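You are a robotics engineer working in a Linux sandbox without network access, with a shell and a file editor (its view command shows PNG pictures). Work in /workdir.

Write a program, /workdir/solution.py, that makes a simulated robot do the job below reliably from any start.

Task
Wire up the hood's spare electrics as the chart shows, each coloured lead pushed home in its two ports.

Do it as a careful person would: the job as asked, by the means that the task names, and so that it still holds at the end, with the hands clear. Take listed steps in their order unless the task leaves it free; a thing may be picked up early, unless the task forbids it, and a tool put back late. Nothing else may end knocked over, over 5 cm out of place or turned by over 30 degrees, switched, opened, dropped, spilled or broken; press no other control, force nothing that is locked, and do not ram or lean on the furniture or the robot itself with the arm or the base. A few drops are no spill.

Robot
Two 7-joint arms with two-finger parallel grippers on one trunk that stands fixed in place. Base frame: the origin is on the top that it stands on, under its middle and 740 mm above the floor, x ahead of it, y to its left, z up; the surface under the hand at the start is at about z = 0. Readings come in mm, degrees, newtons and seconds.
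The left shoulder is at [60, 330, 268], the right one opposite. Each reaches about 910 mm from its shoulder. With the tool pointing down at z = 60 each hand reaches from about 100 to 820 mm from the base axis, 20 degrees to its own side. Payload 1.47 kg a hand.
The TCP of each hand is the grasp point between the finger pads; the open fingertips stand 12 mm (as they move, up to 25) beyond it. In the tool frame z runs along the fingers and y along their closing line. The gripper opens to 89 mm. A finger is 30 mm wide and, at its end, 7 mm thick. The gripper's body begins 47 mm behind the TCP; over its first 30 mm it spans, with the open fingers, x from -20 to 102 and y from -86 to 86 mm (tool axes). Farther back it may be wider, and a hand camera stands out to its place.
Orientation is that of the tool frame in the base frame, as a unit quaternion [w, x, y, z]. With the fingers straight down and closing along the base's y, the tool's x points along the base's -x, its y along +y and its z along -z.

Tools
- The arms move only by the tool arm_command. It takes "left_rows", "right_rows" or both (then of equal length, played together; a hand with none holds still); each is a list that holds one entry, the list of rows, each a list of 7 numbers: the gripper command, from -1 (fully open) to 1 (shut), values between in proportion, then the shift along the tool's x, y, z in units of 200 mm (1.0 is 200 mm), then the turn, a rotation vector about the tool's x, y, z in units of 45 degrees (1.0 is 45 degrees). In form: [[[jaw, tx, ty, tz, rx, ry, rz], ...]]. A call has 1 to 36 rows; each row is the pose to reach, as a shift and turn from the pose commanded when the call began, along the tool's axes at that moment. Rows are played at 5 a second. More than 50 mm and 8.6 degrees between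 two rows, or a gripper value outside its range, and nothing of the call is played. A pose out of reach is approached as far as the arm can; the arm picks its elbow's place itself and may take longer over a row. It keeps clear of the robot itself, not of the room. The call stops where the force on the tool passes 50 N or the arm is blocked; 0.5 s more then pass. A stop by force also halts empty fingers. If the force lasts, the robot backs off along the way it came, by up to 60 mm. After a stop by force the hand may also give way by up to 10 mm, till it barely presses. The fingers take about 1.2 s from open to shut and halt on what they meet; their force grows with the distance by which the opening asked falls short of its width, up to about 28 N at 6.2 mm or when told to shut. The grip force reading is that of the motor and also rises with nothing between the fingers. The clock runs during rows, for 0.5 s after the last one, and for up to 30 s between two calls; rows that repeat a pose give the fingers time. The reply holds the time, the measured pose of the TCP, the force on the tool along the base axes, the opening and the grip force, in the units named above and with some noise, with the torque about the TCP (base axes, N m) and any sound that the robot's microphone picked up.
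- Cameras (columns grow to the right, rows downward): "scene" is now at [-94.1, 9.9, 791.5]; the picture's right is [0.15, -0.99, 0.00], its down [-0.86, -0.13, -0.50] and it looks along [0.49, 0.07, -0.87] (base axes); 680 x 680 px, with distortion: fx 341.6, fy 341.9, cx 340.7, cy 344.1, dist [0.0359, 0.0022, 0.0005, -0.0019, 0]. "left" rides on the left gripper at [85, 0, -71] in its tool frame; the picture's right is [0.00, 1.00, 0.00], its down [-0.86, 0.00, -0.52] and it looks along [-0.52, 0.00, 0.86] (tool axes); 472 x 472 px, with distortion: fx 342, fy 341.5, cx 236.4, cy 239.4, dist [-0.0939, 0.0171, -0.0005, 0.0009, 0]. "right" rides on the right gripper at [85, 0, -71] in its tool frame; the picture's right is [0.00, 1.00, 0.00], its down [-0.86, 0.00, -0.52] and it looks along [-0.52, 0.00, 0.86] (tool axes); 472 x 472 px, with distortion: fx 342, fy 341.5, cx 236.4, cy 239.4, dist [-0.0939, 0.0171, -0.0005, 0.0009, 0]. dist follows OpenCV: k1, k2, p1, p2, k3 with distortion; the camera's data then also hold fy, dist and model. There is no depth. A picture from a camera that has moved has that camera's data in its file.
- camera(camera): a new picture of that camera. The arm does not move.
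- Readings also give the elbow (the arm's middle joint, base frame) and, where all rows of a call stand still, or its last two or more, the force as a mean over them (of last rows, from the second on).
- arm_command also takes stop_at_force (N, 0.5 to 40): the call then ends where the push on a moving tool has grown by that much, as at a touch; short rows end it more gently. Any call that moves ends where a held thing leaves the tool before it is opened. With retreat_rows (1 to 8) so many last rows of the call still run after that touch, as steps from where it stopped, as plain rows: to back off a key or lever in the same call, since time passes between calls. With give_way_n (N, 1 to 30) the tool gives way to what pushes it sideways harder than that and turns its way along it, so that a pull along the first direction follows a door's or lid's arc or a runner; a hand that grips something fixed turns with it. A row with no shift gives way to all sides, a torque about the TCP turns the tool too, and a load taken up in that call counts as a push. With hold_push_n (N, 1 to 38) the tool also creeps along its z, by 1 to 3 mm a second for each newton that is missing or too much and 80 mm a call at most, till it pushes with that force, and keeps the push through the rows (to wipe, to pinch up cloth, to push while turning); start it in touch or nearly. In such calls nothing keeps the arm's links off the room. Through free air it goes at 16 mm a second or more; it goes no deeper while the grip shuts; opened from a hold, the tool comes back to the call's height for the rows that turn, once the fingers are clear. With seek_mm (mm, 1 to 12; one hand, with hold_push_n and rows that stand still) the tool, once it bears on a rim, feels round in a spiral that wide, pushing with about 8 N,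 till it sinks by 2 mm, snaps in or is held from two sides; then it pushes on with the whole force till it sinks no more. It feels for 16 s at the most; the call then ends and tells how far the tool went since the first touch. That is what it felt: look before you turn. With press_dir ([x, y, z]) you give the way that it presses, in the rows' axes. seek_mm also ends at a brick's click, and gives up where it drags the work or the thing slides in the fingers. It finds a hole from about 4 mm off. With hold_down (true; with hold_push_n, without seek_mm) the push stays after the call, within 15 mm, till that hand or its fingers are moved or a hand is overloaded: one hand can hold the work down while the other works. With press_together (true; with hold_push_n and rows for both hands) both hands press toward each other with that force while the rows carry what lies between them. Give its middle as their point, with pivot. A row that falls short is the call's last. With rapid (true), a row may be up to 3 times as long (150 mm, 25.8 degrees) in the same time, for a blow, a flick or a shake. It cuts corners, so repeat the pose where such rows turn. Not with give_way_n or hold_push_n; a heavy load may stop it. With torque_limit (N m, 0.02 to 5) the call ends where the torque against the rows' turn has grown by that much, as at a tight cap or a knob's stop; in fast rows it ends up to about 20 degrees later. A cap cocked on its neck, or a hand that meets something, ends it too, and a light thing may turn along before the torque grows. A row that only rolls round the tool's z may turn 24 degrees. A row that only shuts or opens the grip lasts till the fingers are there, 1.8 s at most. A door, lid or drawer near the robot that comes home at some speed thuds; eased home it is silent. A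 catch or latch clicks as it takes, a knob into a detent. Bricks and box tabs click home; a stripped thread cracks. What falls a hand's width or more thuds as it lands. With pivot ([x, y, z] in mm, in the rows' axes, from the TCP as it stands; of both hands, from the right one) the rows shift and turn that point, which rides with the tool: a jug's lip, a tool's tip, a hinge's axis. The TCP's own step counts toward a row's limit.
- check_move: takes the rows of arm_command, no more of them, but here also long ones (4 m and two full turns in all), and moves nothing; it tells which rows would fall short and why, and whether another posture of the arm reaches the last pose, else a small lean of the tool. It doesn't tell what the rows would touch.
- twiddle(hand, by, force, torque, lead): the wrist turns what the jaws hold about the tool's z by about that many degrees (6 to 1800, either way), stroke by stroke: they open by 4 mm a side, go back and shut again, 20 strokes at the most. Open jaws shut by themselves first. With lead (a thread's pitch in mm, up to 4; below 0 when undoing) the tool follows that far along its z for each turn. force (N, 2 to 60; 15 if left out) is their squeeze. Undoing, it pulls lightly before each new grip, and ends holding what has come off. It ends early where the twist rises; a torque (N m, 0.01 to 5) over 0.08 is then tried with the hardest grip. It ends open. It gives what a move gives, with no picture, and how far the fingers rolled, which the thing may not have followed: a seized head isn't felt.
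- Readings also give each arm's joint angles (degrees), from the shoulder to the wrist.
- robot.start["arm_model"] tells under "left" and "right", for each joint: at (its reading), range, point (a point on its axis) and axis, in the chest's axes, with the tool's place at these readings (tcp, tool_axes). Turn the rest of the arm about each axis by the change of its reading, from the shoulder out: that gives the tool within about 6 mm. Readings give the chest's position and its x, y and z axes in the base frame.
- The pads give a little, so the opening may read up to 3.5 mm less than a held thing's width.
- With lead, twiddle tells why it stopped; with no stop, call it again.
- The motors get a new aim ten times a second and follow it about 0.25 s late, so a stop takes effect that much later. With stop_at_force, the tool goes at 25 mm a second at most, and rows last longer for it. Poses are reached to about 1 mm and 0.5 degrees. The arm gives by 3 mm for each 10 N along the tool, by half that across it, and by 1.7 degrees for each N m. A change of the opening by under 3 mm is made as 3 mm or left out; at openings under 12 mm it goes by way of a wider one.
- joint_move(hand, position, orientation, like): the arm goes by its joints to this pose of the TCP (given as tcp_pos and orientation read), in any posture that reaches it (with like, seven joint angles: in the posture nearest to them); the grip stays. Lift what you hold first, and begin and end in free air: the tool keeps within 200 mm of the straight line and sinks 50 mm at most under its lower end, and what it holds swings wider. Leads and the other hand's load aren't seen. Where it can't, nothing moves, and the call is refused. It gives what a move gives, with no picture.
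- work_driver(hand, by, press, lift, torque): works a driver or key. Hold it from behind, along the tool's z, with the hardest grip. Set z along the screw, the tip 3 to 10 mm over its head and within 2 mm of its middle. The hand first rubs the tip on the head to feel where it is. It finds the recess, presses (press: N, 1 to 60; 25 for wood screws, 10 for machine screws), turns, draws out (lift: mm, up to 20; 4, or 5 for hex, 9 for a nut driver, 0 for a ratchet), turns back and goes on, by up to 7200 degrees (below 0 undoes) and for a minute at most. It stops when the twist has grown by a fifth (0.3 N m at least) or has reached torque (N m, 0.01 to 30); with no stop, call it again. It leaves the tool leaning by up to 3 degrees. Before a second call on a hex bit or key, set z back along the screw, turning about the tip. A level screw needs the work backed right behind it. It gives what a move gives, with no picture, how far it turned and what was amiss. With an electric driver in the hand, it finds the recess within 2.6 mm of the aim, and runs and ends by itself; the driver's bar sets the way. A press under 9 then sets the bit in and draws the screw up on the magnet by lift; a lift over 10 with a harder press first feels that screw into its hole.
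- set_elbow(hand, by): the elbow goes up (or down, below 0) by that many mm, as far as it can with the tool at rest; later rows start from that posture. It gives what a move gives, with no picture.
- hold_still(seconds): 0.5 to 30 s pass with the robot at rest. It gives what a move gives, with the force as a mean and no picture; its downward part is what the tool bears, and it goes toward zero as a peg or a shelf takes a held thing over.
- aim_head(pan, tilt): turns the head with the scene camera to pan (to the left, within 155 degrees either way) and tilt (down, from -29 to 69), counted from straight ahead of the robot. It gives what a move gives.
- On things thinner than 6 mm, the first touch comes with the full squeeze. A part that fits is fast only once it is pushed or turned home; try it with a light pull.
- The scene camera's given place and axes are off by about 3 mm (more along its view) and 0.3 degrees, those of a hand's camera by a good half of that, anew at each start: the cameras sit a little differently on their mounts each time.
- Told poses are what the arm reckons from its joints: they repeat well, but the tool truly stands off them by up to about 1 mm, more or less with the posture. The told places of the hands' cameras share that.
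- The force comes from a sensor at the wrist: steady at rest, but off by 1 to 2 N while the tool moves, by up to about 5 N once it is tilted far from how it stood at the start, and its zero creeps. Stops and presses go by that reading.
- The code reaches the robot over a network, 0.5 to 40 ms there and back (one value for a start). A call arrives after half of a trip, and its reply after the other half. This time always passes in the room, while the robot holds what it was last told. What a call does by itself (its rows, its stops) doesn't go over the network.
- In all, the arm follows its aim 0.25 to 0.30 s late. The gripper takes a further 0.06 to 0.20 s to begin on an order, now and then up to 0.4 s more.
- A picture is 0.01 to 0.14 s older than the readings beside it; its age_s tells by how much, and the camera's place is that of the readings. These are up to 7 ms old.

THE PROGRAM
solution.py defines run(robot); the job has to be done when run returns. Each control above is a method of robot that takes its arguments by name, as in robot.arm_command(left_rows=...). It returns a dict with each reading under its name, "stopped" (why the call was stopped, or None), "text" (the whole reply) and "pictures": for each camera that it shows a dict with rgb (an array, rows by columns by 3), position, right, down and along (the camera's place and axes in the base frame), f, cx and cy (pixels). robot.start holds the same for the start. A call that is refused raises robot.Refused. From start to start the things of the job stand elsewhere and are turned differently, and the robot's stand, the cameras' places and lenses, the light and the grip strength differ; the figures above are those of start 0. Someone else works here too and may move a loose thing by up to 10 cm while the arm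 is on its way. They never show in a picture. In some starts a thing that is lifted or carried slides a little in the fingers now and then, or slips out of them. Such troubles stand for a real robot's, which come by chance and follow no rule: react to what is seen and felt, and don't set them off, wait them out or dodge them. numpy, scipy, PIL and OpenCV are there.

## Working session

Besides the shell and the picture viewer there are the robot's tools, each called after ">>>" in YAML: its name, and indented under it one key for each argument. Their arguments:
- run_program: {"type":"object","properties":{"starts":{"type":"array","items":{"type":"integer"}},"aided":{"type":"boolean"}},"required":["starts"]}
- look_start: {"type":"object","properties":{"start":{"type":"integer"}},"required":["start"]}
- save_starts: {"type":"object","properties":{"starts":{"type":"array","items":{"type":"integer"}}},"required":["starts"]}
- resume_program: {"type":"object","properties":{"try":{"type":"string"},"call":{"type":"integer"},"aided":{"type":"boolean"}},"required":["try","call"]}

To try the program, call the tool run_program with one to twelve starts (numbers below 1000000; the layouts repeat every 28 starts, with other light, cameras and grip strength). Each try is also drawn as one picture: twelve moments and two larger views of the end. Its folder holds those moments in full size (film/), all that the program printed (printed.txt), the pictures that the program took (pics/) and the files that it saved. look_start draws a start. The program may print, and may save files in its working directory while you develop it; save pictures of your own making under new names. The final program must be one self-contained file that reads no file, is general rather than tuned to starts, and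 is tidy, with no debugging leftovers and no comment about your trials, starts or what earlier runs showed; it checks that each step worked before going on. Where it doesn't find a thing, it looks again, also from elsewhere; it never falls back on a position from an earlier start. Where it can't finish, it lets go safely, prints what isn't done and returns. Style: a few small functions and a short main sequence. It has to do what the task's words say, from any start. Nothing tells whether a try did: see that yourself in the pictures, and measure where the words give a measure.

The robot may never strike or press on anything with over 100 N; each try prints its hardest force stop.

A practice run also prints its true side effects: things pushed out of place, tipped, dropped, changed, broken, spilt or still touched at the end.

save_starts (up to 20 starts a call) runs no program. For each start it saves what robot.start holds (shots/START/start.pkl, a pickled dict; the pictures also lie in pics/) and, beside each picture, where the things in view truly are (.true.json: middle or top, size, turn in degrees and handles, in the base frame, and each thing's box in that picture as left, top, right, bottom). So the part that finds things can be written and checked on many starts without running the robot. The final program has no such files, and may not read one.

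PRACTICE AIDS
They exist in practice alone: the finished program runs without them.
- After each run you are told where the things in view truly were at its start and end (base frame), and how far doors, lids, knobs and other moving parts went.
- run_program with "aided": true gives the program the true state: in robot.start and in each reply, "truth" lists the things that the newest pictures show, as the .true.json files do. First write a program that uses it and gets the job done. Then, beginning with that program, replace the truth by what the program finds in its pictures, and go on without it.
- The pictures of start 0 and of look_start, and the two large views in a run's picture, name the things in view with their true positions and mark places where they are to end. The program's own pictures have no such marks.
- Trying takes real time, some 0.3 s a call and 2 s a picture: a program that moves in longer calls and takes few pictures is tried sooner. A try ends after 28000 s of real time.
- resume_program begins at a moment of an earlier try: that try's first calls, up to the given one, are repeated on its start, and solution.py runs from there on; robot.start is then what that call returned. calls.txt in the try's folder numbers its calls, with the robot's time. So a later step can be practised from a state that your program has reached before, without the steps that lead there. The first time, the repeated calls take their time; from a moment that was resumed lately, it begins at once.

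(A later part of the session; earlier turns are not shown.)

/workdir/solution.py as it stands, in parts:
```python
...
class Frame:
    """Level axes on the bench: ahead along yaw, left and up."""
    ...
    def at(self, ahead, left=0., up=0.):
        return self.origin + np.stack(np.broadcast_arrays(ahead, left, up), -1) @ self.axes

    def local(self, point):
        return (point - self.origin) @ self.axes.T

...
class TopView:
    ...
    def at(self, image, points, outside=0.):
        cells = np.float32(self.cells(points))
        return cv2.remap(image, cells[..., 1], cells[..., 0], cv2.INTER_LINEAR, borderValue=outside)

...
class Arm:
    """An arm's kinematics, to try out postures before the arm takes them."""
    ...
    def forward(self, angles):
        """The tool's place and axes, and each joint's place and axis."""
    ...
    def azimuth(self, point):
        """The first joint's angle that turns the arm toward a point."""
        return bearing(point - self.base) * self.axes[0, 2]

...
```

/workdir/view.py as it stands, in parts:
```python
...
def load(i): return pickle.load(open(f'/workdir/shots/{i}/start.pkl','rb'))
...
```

View /workdir/v/a.png

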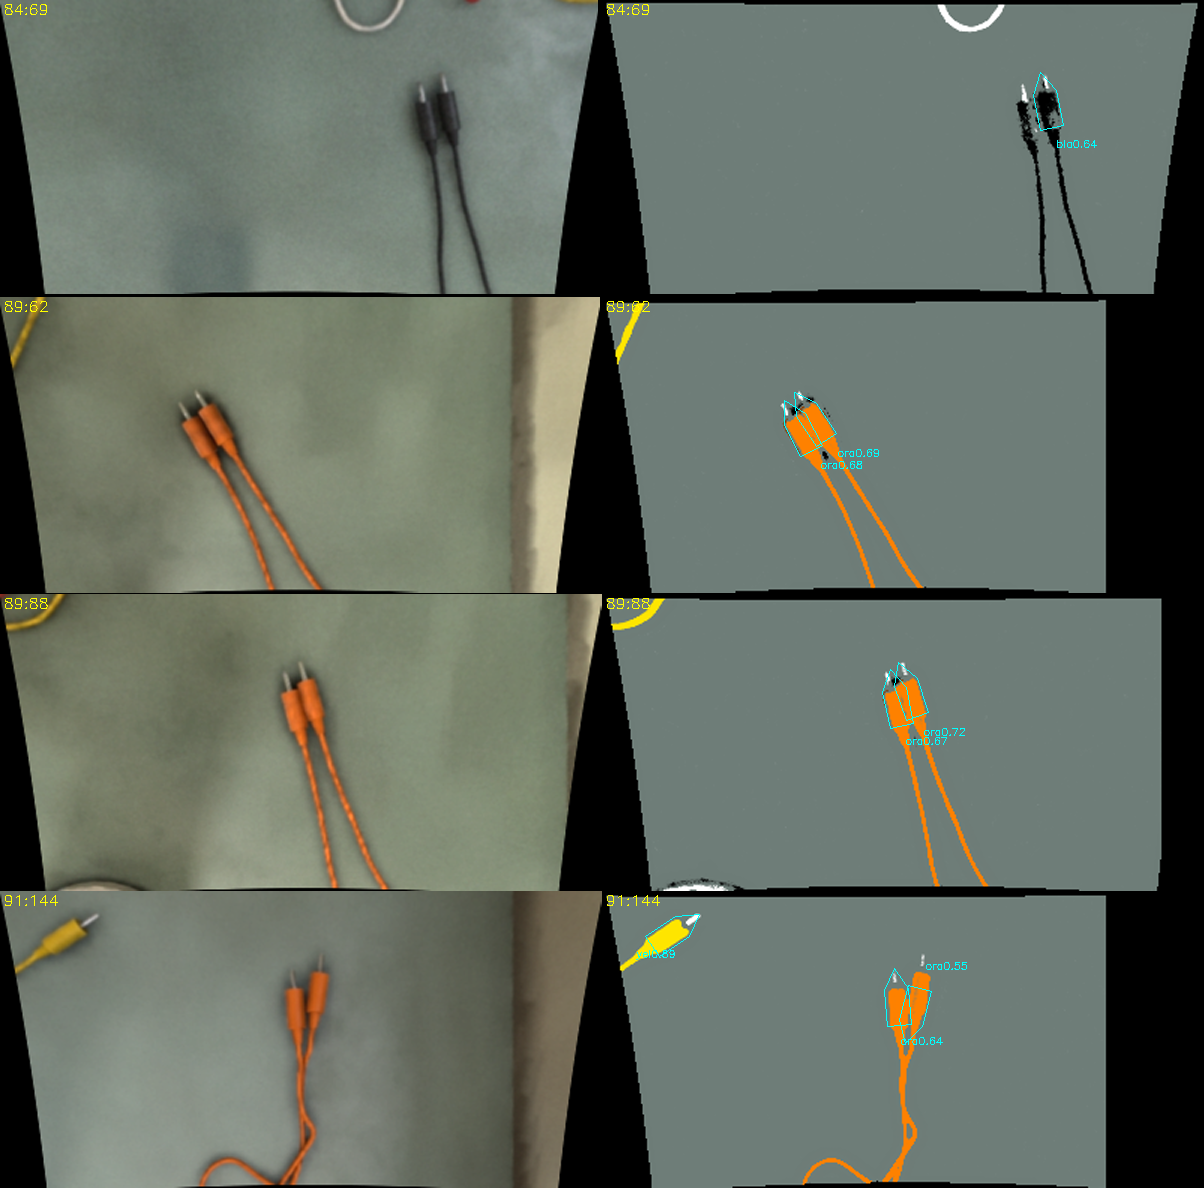

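```bash
cd /workdir
cat > t10.py <<'E'
from core import *
from view import load
import re,glob,pickle,sys
BS=pickle.load(open('boards.pkl','rb'))
rows=[]
for d in sorted(glob.glob('runs/01[45]_start*')):
    i=int(d.split('start')[1]); st=load(i%28); B=Frame(*BS[i%28]); A=Arm(st['arm_model']['right'],st['chest position'])
    for l in open(d+'/log.txt'):
        m=re.match(r'   #(\d+) t\d+ R \S+ \[(.*?)\] y(\S+) w\S+ F\[.*?\] j\[(.*?)\]',l)
        if not m: continue
        p=np.array(eval(m[2])); q=np.radians([0]+list(eval(m[4])))
        if p[1]>-380: continue
        t=A.forward(q)[0]; q[0]=np.radians(A.azimuth(B.at(*p))-A.azimuth(t)); t,tool,pl,ax=A.forward(q)
        rows.append(('leant' in l,i,m[1],B.local(t).round(),B.local(pl[3]).round(),B.local(pl[5]).round(),B.local(pl[6]).round(),(ax[5]@B.axes.T).round(1),int(np.degrees(q[4]))))
for r in rows:
    if r[0]: print(*r)
print('no contact, outermost wrists')
seen=set()
for r in sorted(rows,key=lambda r:r[5][1]):
    k=(r[1],r[5][0]//40,r[5][2]//40)
    if not r[0] and k not in seen and len(seen)<22: seen.add(k); print(*r)
E
python t10.py; python - <<'E'
import cv2,numpy as np
ims=[cv2.imread(f'/workdir/runs/015_start90/pics/{n}_left.png') for n in ('006','010')]+[cv2.resize(cv2.imread('/workdir/runs/015_start105/film/'+sorted(__import__('os').listdir('/workdir/runs/015_start105/film'))[6]),(472,472))]
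cv2.imwrite('/workdir/v/a.png',np.hstack(ims))
E
```

```text
True 102 793 [-351. -455.   71.] [-490. -287.  510.] [-288. -500.  317.] [-350. -455.  221.] [-0.6 -0.8  0. ] 138
True 102 794 [-350. -458.   78.] [-491. -285.  510.] [-290. -505.  325.] [-350. -458.  228.] [-0.6 -0.8  0. ] 139
True 102 795 [-350. -454.   98.] [-494. -276.  515.] [-292. -506.  344.] [-350. -456.  248.] [-0.6 -0.8 -0. ] 142
True 105 859 [-304. -436.  137.] [-507. -427.  513.] [-202. -513.  362.] [-286. -473.  281.] [-0.3 -0.9 -0.2] 151
True 89 699 [-284. -465.  130.] [-436. -296.  564.] [-234. -515.  378.] [-286. -462.  279.] [-0.7 -0.7  0. ] 173
True 89 717 [-264. -451.  110.] [-421. -305.  565.] [-214. -499.  359.] [-268. -449.  260.] [-0.7 -0.7 -0. ] 175
True 89 1006 [-304. -460.  128.] [-449. -285.  563.] [-256. -512.  377.] [-306. -457.  278.] [-0.7 -0.7  0. ] 172
True 89 1089 [-368. -445.   86.] [-381. -260.  563.] [-377. -524.  332.] [-371. -447.  236.] [-1.   0.1 -0. ] -168
True 89 1114 [-318. -456.   42.] [-394. -332.  562.] [-276. -518.  289.] [-318. -456.  191.] [-0.8 -0.6  0. ] 176
True 89 1172 [-296. -474.   48.] [-423. -373.  553.] [-227. -508.  295.] [-295. -474.  198.] [-0.4 -0.9  0. ] 154
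True 89 1173 [-298. -468.   64.] [-435. -365.  554.] [-226. -505.  309.] [-296. -470.  213.] [-0.4 -0.9 -0. ] 155
True 91 1400 [-347. -444.  111.] [-427. -251.  565.] [-317. -513.  359.] [-348. -444.  261.] [-0.9 -0.4 -0. ] 174
True 91 1699 [-300. -446.   78.] [-419. -305.  558.] [-242. -497.  324.] [-299. -446.  227.] [-0.7 -0.7  0. ] 164
True 91 1763 [-344. -449.  120.] [-431. -248.  565.] [-316. -515.  368.] [-346. -447.  269.] [-0.9 -0.4 -0. ] 174
True 95 468 [-319. -481.   40.] [-434. -399.  559.] [-247. -516.  285.] [-317. -483.  190.] [-0.4 -0.9 -0. ] 156
True 95 469 [-319. -481.   38.] [-430. -397.  559.] [-250. -519.  284.] [-318. -483.  188.] [-0.5 -0.9 -0. ] 158
True 95 470 [-319. -481.   38.] [-430. -396.  560.] [-250. -519.  284.] [-318. -483.  188.] [-0.5 -0.9 -0. ] 158
True 95 471 [-324. -473.   48.] [-454. -396.  557.] [-248. -502.  293.] [-322. -475.  198.] [-0.3 -0.9 -0. ] 153
True 95 472 [-324. -473.   52.] [-466. -396.  555.] [-253. -506.  299.] [-324. -477.  202.] [-0.3 -0.9 -0. ] 153
no contact, outermost wrists
False 89 1085 [-365. -454.   82.] [-388. -268.  564.] [-362. -528.  329.] [-365. -453.  232.] [-1. -0. -0.] -171
False 89 1083 [-367. -447.  168.] [-378. -204.  552.] [-368. -526.  414.] [-367. -449.  318.] [-1.  0. -0.] -170
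False 89 1088 [-369. -449.   30.] [-397. -325.  563.] [-370. -526.  277.] [-372. -450.  180.] [-1.  -0.1 -0. ] -173
False 91 1761 [-349. -456.  173.] [-444. -231.  564.] [-318. -526.  419.] [-350. -456.  322.] [-0.9 -0.4 -0. ] 173
False 89 1086 [-367. -447.   26.] [-395. -329.  562.] [-356. -524.  273.] [-368. -448.  176.] [-1.  -0.2 -0. ] -176
False 95 505 [-135. -499.  179.] [-294. -396.  535.] [   3. -523.  397.] [ -93. -498.  323.] [-0.3 -0.9  0.1] 172
False 89 697 [-290. -466.  168.] [-449. -287.  563.] [-232. -520.  414.] [-287. -466.  318.] [-0.7 -0.7  0. ] 172
False 91 1500 [-261. -473.  168.] [-440. -306.  557.] [-199. -518.  414.] [-260. -472.  318.] [-0.6 -0.8  0. ] 163
False 89 1004 [-309. -461.  170.] [-464. -271.  560.] [-259. -517.  417.] [-309. -461.  319.] [-0.7 -0.7  0. ] 172
False 91 1528 [-287. -442.   79.] [-320. -250.  552.] [-292. -517.  326.] [-288. -442.  229.] [-1.  0. -0.] -153
False 89 700 [-284. -465.  130.] [-436. -296.  564.] [-234. -515.  378.] [-286. -462.  279.] [-0.7 -0.7  0. ] 173
False 91 1764 [-344. -449.  120.] [-431. -248.  565.] [-316. -515.  368.] [-346. -447.  269.] [-0.9 -0.4 -0. ] 174
False 89 1060 [-344. -449.   28.] [-398. -330.  562.] [-309. -513.  276.] [-344. -447.  178.] [-0.9 -0.5  0. ] 176
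False 89 1077 [-366. -447.  168.] [-480. -231.  552.] [-323. -513.  414.] [-364. -448.  318.] [-0.9 -0.5  0. ] 170
False 91 1529 [-287. -442.   27.] [-302. -286.  542.] [-307. -513.  274.] [-288. -440.  176.] [-1.   0.2 -0. ] -142
False 89 1007 [-304. -460.  128.] [-449. -285.  563.] [-256. -512.  377.] [-306. -457.  278.] [-0.7 -0.7  0. ] 172
False 91 1460 [-237. -484.  107.] [-436. -372.  533.] [-167. -511.  354.] [-238. -485.  257.] [-0.3 -0.9 -0. ] 148
False 89 1115 [-316. -461.   30.] [-402. -352.  558.] [-261. -509.  278.] [-317. -459.  180.] [-0.7 -0.7  0. ] 165
False 89 1197 [-114. -482.  182.] [-275. -361.  523.] [  19. -509.  401.] [ -74. -480.  326.] [-0.4 -0.9  0.1] 171
False 89 1169 [-294. -478.   37.] [-418. -383.  550.] [-225. -508.  284.] [-295. -478.  186.] [-0.4 -0.9 -0. ] 151
False 91 737 [ -94. -471.  206.] [-257. -335.  505.] [  37. -508.  425.] [ -54. -472.  350.] [-0.4 -0.9  0.1] 171
False 89 1059 [-345. -447.   80.] [-444. -291.  564.] [-299. -506.  327.] [-345. -446.  230.] [-0.8 -0.6  0. ] 169
```

View /workdir/v/a.png

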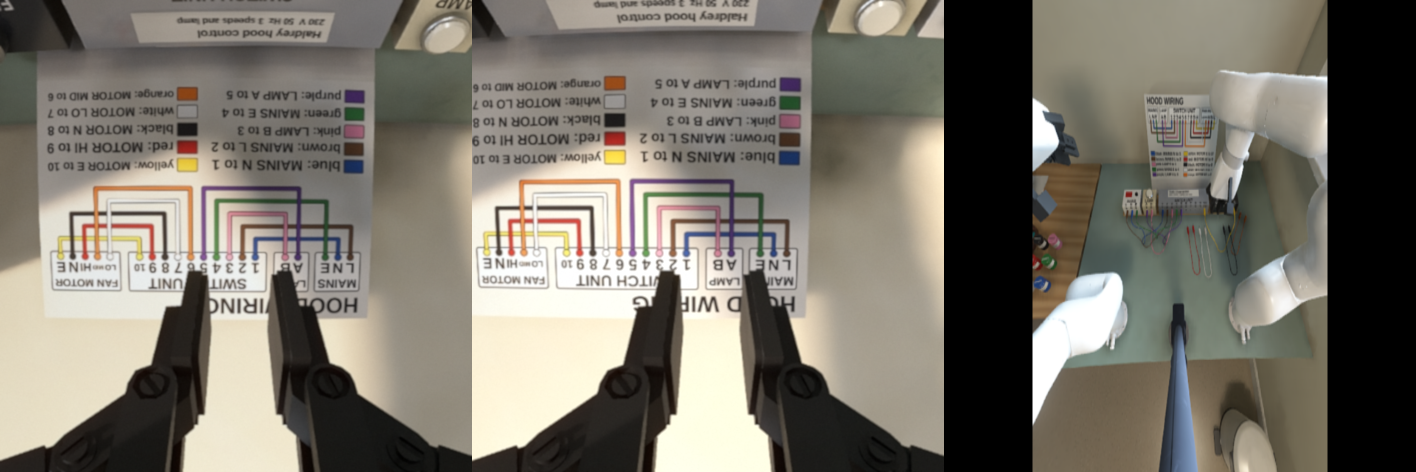

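```bash
cd /workdir && wc -l core.py dev.py && sed -n 1,330p core.py
```

```text
  992 core.py
  130 dev.py
 1122 total
"""Wires the hood's units as their chart shows. Lengths are in mm, angles in degrees, forces in N."""
from collections import namedtuple
from itertools import combinations, islice, permutations, product

import cv2
import numpy as np
from numpy.linalg import norm
from scipy import optimize
from scipy.spatial.transform import Rotation

# The board of units, measured ahead of its face and left of the switch unit's middle.
PORTS = np.r_[360, 330, 300, 235, 205, 135:-136:-30, -205:-326:-30].astype(float)
PORT_Z, BOX_TOP, BENCH = 42., 72., 600.
MAT, WOOD = (100, 117, 108), (115, 88, 55)
TOPS = [(0, 85, -350, 385, (70, 62, 52)), (0, 85, 275, 385, (190, 190, 188)),
        (48, 73, 331, 372, (165, 38, 35)), (0, 85, 179, 261, (175, 172, 138)),
        (0, 85, -160, 160, (115, 118, 130)), (42, 79, -99, 100, (180, 180, 175)),
        (0, 85, -350, -180, (48, 50, 54))]

# Each lead's colour as the chart prints it, and its tone (see tone) against the mat.
INKS = dict(green=(70, 130, 80), purple=(100, 60, 150), brown=(115, 85, 65), pink=(235, 150, 185),
            blue=(50, 90, 175), red=(195, 45, 50), white=(235, 235, 235), yellow=(235, 205, 60),
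            black=(45, 45, 48), orange=(230, 125, 55))
TONES = dict(green=(-.18, -.39, -.37), purple=(-.12, .4, .59), brown=(-.36, .36, -.21), pink=(.25, .49, .17),
             blue=(-.17, -.27, .48), red=(-.31, 1., .02), white=(.5, .12, .04), yellow=(.02, .26, -.98),
             black=(-.8, .09, .04), orange=(-.18, .61, -.62))
NEUTRAL, SURE, DOUBTFUL = ('white', 'black'), .6, .48
PLUG_RADIUS, PLUG_HALF, CORD_RADIUS, LEAD_LENGTH = 6., 12., 1.6, 400.

# The hand: the open finger's outline (tool x, z), its working opening and the TCP's working heights.
FINGER = np.array([(-14.3, -24), (-14.3, 10.4), (14.2, 10.4), (25.7, -.9), (25.7, -25)])
OUTLINE = np.array([(18, 45), (18, -45), (-30, 60), (-30, -60), (-105, 45), (-105, -45)])
OPENING, GRIP_BACK = 22., 9.
TOUCH_Z, GRIP_Z, SKIM_Z, CARRY_Z, CLEAR_Z, LOOK_Z, SURVEY_Z, HANG_Z = 25.2, 28.5, 38., 92., 170., 180., 270., 440.
UP = np.array([0., 0., 1.])

# A loose plug as it was seen, and a way to take hold of it: where and on what the fingers shut, how far that is
# behind the plug's middle, from how far behind they come, and by how much the tool is turned against the plug.
Plug = namedtuple('Plug', 'middle yaw score')
Hold = namedtuple('Hold', 'grip radius behind run_up flip', defaults=(0, 0))


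class Stuck(Exception):
    """A step that could not be done."""


# ---------------------------------------------------------------- geometry

def first(items):
    return items[0]


def heading(yaw):
    return np.array([np.cos(np.radians(yaw)), np.sin(np.radians(yaw)), 0.])


def bearing(vector):
    return np.degrees(np.arctan2(vector[1], vector[0]))


def wrap(angle):
    return (angle + 180) % 360 - 180


class Frame:
    """Level axes on the bench: ahead along yaw, left and up."""

    def __init__(self, origin, yaw):
        self.origin, self.yaw = np.array([origin[0], origin[1], 0.]), yaw
        self.axes = np.array([heading(yaw), heading(yaw + 90), UP])

    def at(self, ahead, left=0., up=0.):
        return self.origin + np.stack(np.broadcast_arrays(ahead, left, up), -1) @ self.axes

    def local(self, point):
        return (point - self.origin) @ self.axes.T

    def pose(self, ahead, left, up, pitch=0.):
        """The tool there, fingers down and pitched forward, its camera behind it."""
        return self.at(ahead, left, up), Rotation.from_euler('ZY', [self.yaw, 180 - pitch], degrees=True)


def at_height(pose, up):
    return np.r_[pose[0][:2], up], pose[1]


def raised(pose):
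    return at_height(pose, max(pose[0][2], CLEAR_Z))


def steps_along(start, path, pace):
    """The poses of a path, cut into steps that the arm takes in one row each."""
    steps = []
    for (p, r), (goal, facing) in zip([start, *path], path):
        turn = (r.inv() * facing).as_rotvec()
        count = int(max(norm(goal - p) / pace, np.degrees(norm(turn)) / 8.4)) + 1
        steps += [(p + k * (goal - p), r * Rotation.from_rotvec(k * turn)) for k in np.arange(1, count + 1) / count]
    return steps


def polish(misfit, start, steps):
    simplex = start + np.eye(len(start) + 1, len(start), -1) * steps
    return optimize.minimize(misfit, start, method='Nelder-Mead',
                             options=dict(initial_simplex=simplex, xatol=.05, fatol=1e-4))


# ---------------------------------------------------------------- pictures

def camera_axes(pic):
    return np.array([pic['right'], pic['down'], pic['along']])


def project(pic, points):
    x, y, z = np.moveaxis((points - pic['position']) @ camera_axes(pic).T, -1, 0)
    z = np.maximum(z, .4 * np.hypot(x, y) + 1e-6)
    x, y = x / z, y / z
    k1, k2, p1, p2, k3 = pic['dist']
    r2 = x * x + y * y
    gain = 1 + r2 * (k1 + r2 * (k2 + r2 * k3))
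    return np.stack([pic['cx'] + pic['f'] * (x * gain + 2 * p1 * x * y + p2 * (r2 + 2 * x * x)),
                     pic['cy'] + pic['fy'] * (y * gain + 2 * p2 * x * y + p1 * (r2 + 2 * y * y))], -1)


def sample(pic, image, points, outside=np.nan):
    """What an image taken like pic shows at a grid of points in the room."""
    pixels = project(pic, points).astype(np.float32)
    return cv2.remap(image, pixels[..., 0], pixels[..., 1], cv2.INTER_LINEAR, borderValue=(outside,) * 4)


def soften(image, width):
    return cv2.GaussianBlur(image, (0, 0), width)


def log_colour(rgb):
    return np.log(np.asarray(rgb, np.float32) + 12)


def tone(rgb, ground):
    """Lightness, redness and blueness of a colour against the ground that it lies on."""
    r, g, b = np.moveaxis(np.log((rgb / ground + .1) / 1.1), -1, 0)
    return np.stack([(r + g + b) / 3, r - g, b - g], -1).astype(np.float32)


def camera_error(pic, position, rotation, width):
    """How far a hand camera sits off its told place, in its own axes, from the open fingers' outline."""
    edge = np.diff(FINGER, axis=0)[:, None]
    along = FINGER[:-1, None] + np.linspace(.2, .8, 15)[:, None] * edge
    outward = edge[..., ::-1] * (-1, 1) / norm(edge, axis=-1, keepdims=True)
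    xz = np.array([along + outward, along - outward]).reshape(2, -1, 2)
    points = np.concatenate([np.insert(xz, 1, y, -1) for y in (width / 2, -width / 2)], 1)
    points = position + points @ rotation.as_matrix().T

    def misfit(error):
        outside, inside = sample(pic, grey, points - error @ camera_axes(pic))
        return np.nanmean(inside - outside)

    error = np.zeros(3)
    for blur in (4, 1.2):
        grey = soften(log_colour(pic['rgb']).mean(-1), blur)
        error = polish(misfit, error, 1).x
    return error


# ---------------------------------------------------------------- the board and its chart

def board_model():
    """Points on the units' tops and faces and on the mat before them, with their colours."""
    rows = [(a, BOX_TOP) for a in range(2, 85, 4)] + [(0, z) for z in range(16, 70, 8)]
    rows += [(-3, 9)] + [(a, 0) for a in range(-26, -10, 4)]
    ahead, left, up = points = np.array([np.broadcast_arrays(a, np.arange(-368., 405, 4), z)
                                         for a, z in rows]).swapaxes(0, 1)
    colours = np.where(up[..., None] == 9, WOOD, MAT)
    for near, far, rightmost, leftmost, colour in TOPS:
        colours[(ahead >= near) & (ahead < far) & (left >= rightmost) & (left < leftmost) & (up > 12)] = colour
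    return points, log_colour(colours)


def match_board(pic):
    """The board's frame in a picture of the head camera, and how well the board matches there."""
    def detail(image):
        image = image + 2 * (image - image.mean(-1, keepdims=True))
        return image - cv2.blur(image, (41, 41))

    def rough(yaw):
        turned = Frame((0, 0), yaw)
        view = detail(sample(pic, image, turned.at(ahead, left, BOX_TOP), 4.5))
        match = cv2.matchTemplate(view, model[points[2, :, 0] == BOX_TOP], cv2.TM_CCOEFF_NORMED)
        _, score, _, (j, i) = cv2.minMaxLoc(match)
        return score, *turned.at(ahead[i, j] - points[0, 0, 0], left[i, j] - points[1, 0, 0])[:2], yaw

    def misfit(x):
        view = detail(sample(pic, image, Frame(x, x[2]).at(*points), 4.5))
        return -np.corrcoef(view.ravel(), model.ravel())[0, 1]

    points, colours = board_model()
    model, image = detail(colours), log_colour(pic['rgb'])
    ahead, left = np.mgrid[100:800:4., -800:800:4.]
    fit = polish(misfit, np.array(max(map(rough, np.arange(-90, 90, 3.)))[1:]), (12, 8, 2))
    return Frame(fit.x, fit.x[2]), -fit.fun


def match_ports(board, pics, turn):
    """The board's frame, turned by no more than turn, that fits the row of port holes, and the share that fit."""
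    def moved(x):
        return Frame(board.at(x[0], x[1]), board.yaw + np.clip(x[2], -turn, turn))

    def holes(x):
        points = moved(x).at(0, PORTS[None], PORT_Z)
        return np.concatenate([sample(pic, dark, points)[0] for pic, dark in zip(pics, spots)])

    def misfit(x):
        return -np.nansum(holes(x))

    greys = [log_colour(pic['rgb']).mean(-1) for pic in pics]
    spots = [np.tanh(8 * (soften(grey, 4) - soften(grey, 2))) for grey in greys]
    best = polish(misfit, min(np.mgrid[-14:15:2, -10:11:2, -1.5:1.6:.5].reshape(3, -1).T, key=misfit), (1, 1, .2)).x
    seen = holes(best)
    return moved(best), np.mean(seen[np.isfinite(seen)] > .25)


def match_chart(pic, board):
    """Each colour's two ports, from the coloured dots under the chart's port names; None if unclear."""
    def reading(row, first, scale):
        cost = unlike[row, np.round(first + scale * (PORTS[0] - PORTS)).astype(int)]
        colours = optimize.linear_sum_assignment(cost.repeat(2, 1))[1] // 2
        return cost[np.arange(len(PORTS)), colours].mean(), colours, cost.argmin(1)

    height, left = np.mgrid[30:-50:-1., 290:-290:-1.]
    view = sample(pic, pic['rgb'], board.at(218 + .342 * height, left, 275 + .94 * height), 0)
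    paper = cv2.morphologyEx(cv2.blur(view, (3, 3)), cv2.MORPH_CLOSE, np.ones((41, 41))) + 1.
    ink = tone(cv2.blur(view, (3, 7)), paper)
    unlike = norm((ink[:, :, None] - tone(np.array(list(INKS.values())), 235.)) * (.7, 1, 1), axis=-1)
    _, colours, likeliest = min((reading(row, first, scale) for row in range(10, 70, 3) for first in range(30, 190)
                                 for scale in np.linspace(.525, .545, 5)), key=first)
    if np.sum(colours != likeliest) <= 1:
        return {name: list(PORTS[colours == k]) for k, name in enumerate(INKS)}


# ---------------------------------------------------------------- the leads on the mat

def mat_colour(rgb, known):
    """The bare mat's colour at every place of a view, under the light that falls there."""
    hue = tone(rgb, np.median(rgb[known], 0) + 1.)[..., 1:]
    plain = cv2.erode(np.float32(known & (norm(hue, axis=-1) < .25)), np.ones((3, 3)))[..., None]
    filled = soften(rgb * plain, 12) / (soften(plain, 12)[..., None] + 1e-9)
    return cv2.medianBlur(np.where(plain > 0, rgb, filled).astype(np.uint8), 41) + 1.


def lead_shares(rgb, mat):
    """For every pixel, how likely it shows each lead and not the mat, a shadow or another lead's fringe."""
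    tones = np.array(list(TONES.values()))
    ratios = 1.1 * np.exp(tones @ np.linalg.inv([[1 / 3, 1, 0], [1 / 3, -1, -1], [1 / 3, 0, 1]])) - .1
    expected = np.float32(mat[:, :, None] * ratios)
    expected = tone(expected / np.maximum(expected.max(-1, keepdims=True) / 255, 1), mat[:, :, None])
    expected = np.insert(expected, len(TONES), (-.15, 0, 0), 2)
    shading = [.35 if name in NEUTRAL else .15 for name in TONES] + [.25]
    seen = tone(rgb, mat)[:, :, None]
    off = seen - expected
    off[..., 0] = .35 * np.maximum(abs(off[..., 0]) - shading, 0)
    odds = np.exp(-45 * norm(off, axis=-1) / (.7 + norm(expected[..., 1:], axis=-1)))
    shares = np.float32(odds / odds.sum(-1, keepdims=True))[..., :-1]
    around = soften(shares * norm(seen * np.float32((.5, 1, 1)), axis=-1) ** 2, 1.5)
    return shares * (around == around.max(-1, keepdims=True))


class TopView:
    """A hand camera's picture laid flat at a height, a pixel to the millimetre, and sorted by colour."""

    def __init__(self, pic, board, height=PLUG_RADIUS):
        self.board, self.eye, self.height = board, board.local(pic['position']), height
        rays = [(x, y, 1) for x in (-.72, .72) for y in (-.74, .08)] @ camera_axes(pic) @ board.axes.T
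        corners = (self.eye + rays * (height - self.eye[2]) / rays[:, 2:])[:, :2]
        self.corner = corners.min(0)
        ahead, left = np.indices(np.ptp(corners, axis=0).astype(int)) + self.corner[:, None, None]
        points = board.at(ahead, left, height)
        column, row = np.moveaxis(project(pic, points), -1, 0)
        self.known = ((abs(row - 132) < 130) & (abs(column - 235.5) < 233) & (abs(left) < BENCH)
                      & ((ahead < -8 - height / 14) | (abs(left - 17) > 390)))
        self.rgb = sample(pic, soften(pic['rgb'], .7), points, 0)
        shares = lead_shares(self.rgb, mat_colour(self.rgb, self.known)) * self.known[..., None]
        self.leads, self.things = dict(zip(TONES, np.moveaxis(shares, -1, 0).copy())), shares.sum(-1)

    def cells(self, points):
        """The rows and columns at which points on or above the view's plane appear."""
        rays = self.board.local(points) - self.eye
        return self.eye[:2] + rays[..., :2] * np.maximum((self.height - self.eye[2]) / rays[..., 2:], 1) - self.corner

    def at(self, image, points, outside=0.):
        cells = np.float32(self.cells(points))
        return cv2.remap(image, cells[..., 1], cells[..., 0], cv2.INTER_LINEAR, borderValue=outside)

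    def shows(self, points):
        return self.at(np.float32(self.known), points).min() > .5

    def lead(self, colour):
        """The shares of one colour, filled in where other cords pass over it."""
        bridged = cv2.morphologyEx(self.leads[colour], cv2.MORPH_CLOSE, np.ones((11, 11)))
        return soften(np.minimum(bridged, self.leads[colour] + cv2.dilate(self.things - self.leads[colour], None)), .8)

    def likeness(self, image, frame, front=18):
        """How well a plug lying in this frame, seen from its cord up to front, explains an image."""
        along, across = np.mgrid[-34.:front, -10:11.]
        beyond = abs(across) - np.interp(along, [-24, -23, -13, -12, 12, 13], [1.6, 2.6, 4.3, 6, 6, -9])
        seen = self.at(image, frame.at(along, across))
        return seen[beyond <= 0].mean() - seen[beyond > 1].mean()

    def plugs(self, colour, filled=()):
        """The plugs of a colour that are wholly in view and not in the filled ports, the clearest first."""
        def misfit(x):
            return -self.likeness(image, Frame(x, x[2]))

        image, found = self.lead(colour), []
        for port in filled:
            self.draw(image, self.board.at([0, -28], port, PORT_Z), 17, 0)
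        blobs = cv2.blur(image, (9, 9)) - cv2.blur(image, (31, 31))
        for _ in range(6):
            _, strength, _, cell = cv2.minMaxLoc(blobs)
            if strength < .3:
                break
            spot = self.board.at(*(self.corner + cell[::-1]))
            guesses = (np.r_[(spot + shift * heading(yaw))[:2], yaw]
                       for yaw in range(0, 360, 10) for shift in range(-12, 13, 4))
            fit = polish(misfit, min(guesses, key=misfit), (2, 2, 5))
            plug = Plug(np.r_[fit.x[:2], 0], wrap(fit.x[2]), -fit.fun)
            cv2.circle(blobs, cell, 12, 0, -1)
            found += [plug] * int(plug.score > DOUBTFUL)
        found.sort(key=lambda plug: -plug.score)
        return [plug for k, plug in enumerate(found) if self.shows(Frame(*plug[:2]).at(*np.mgrid[-30:11:10, -3:4:6]))
                and not any(np.all(abs(Frame(*other[:2]).local(plug.middle)[:2]) < (30, 9)) for other in found[:k])]
```

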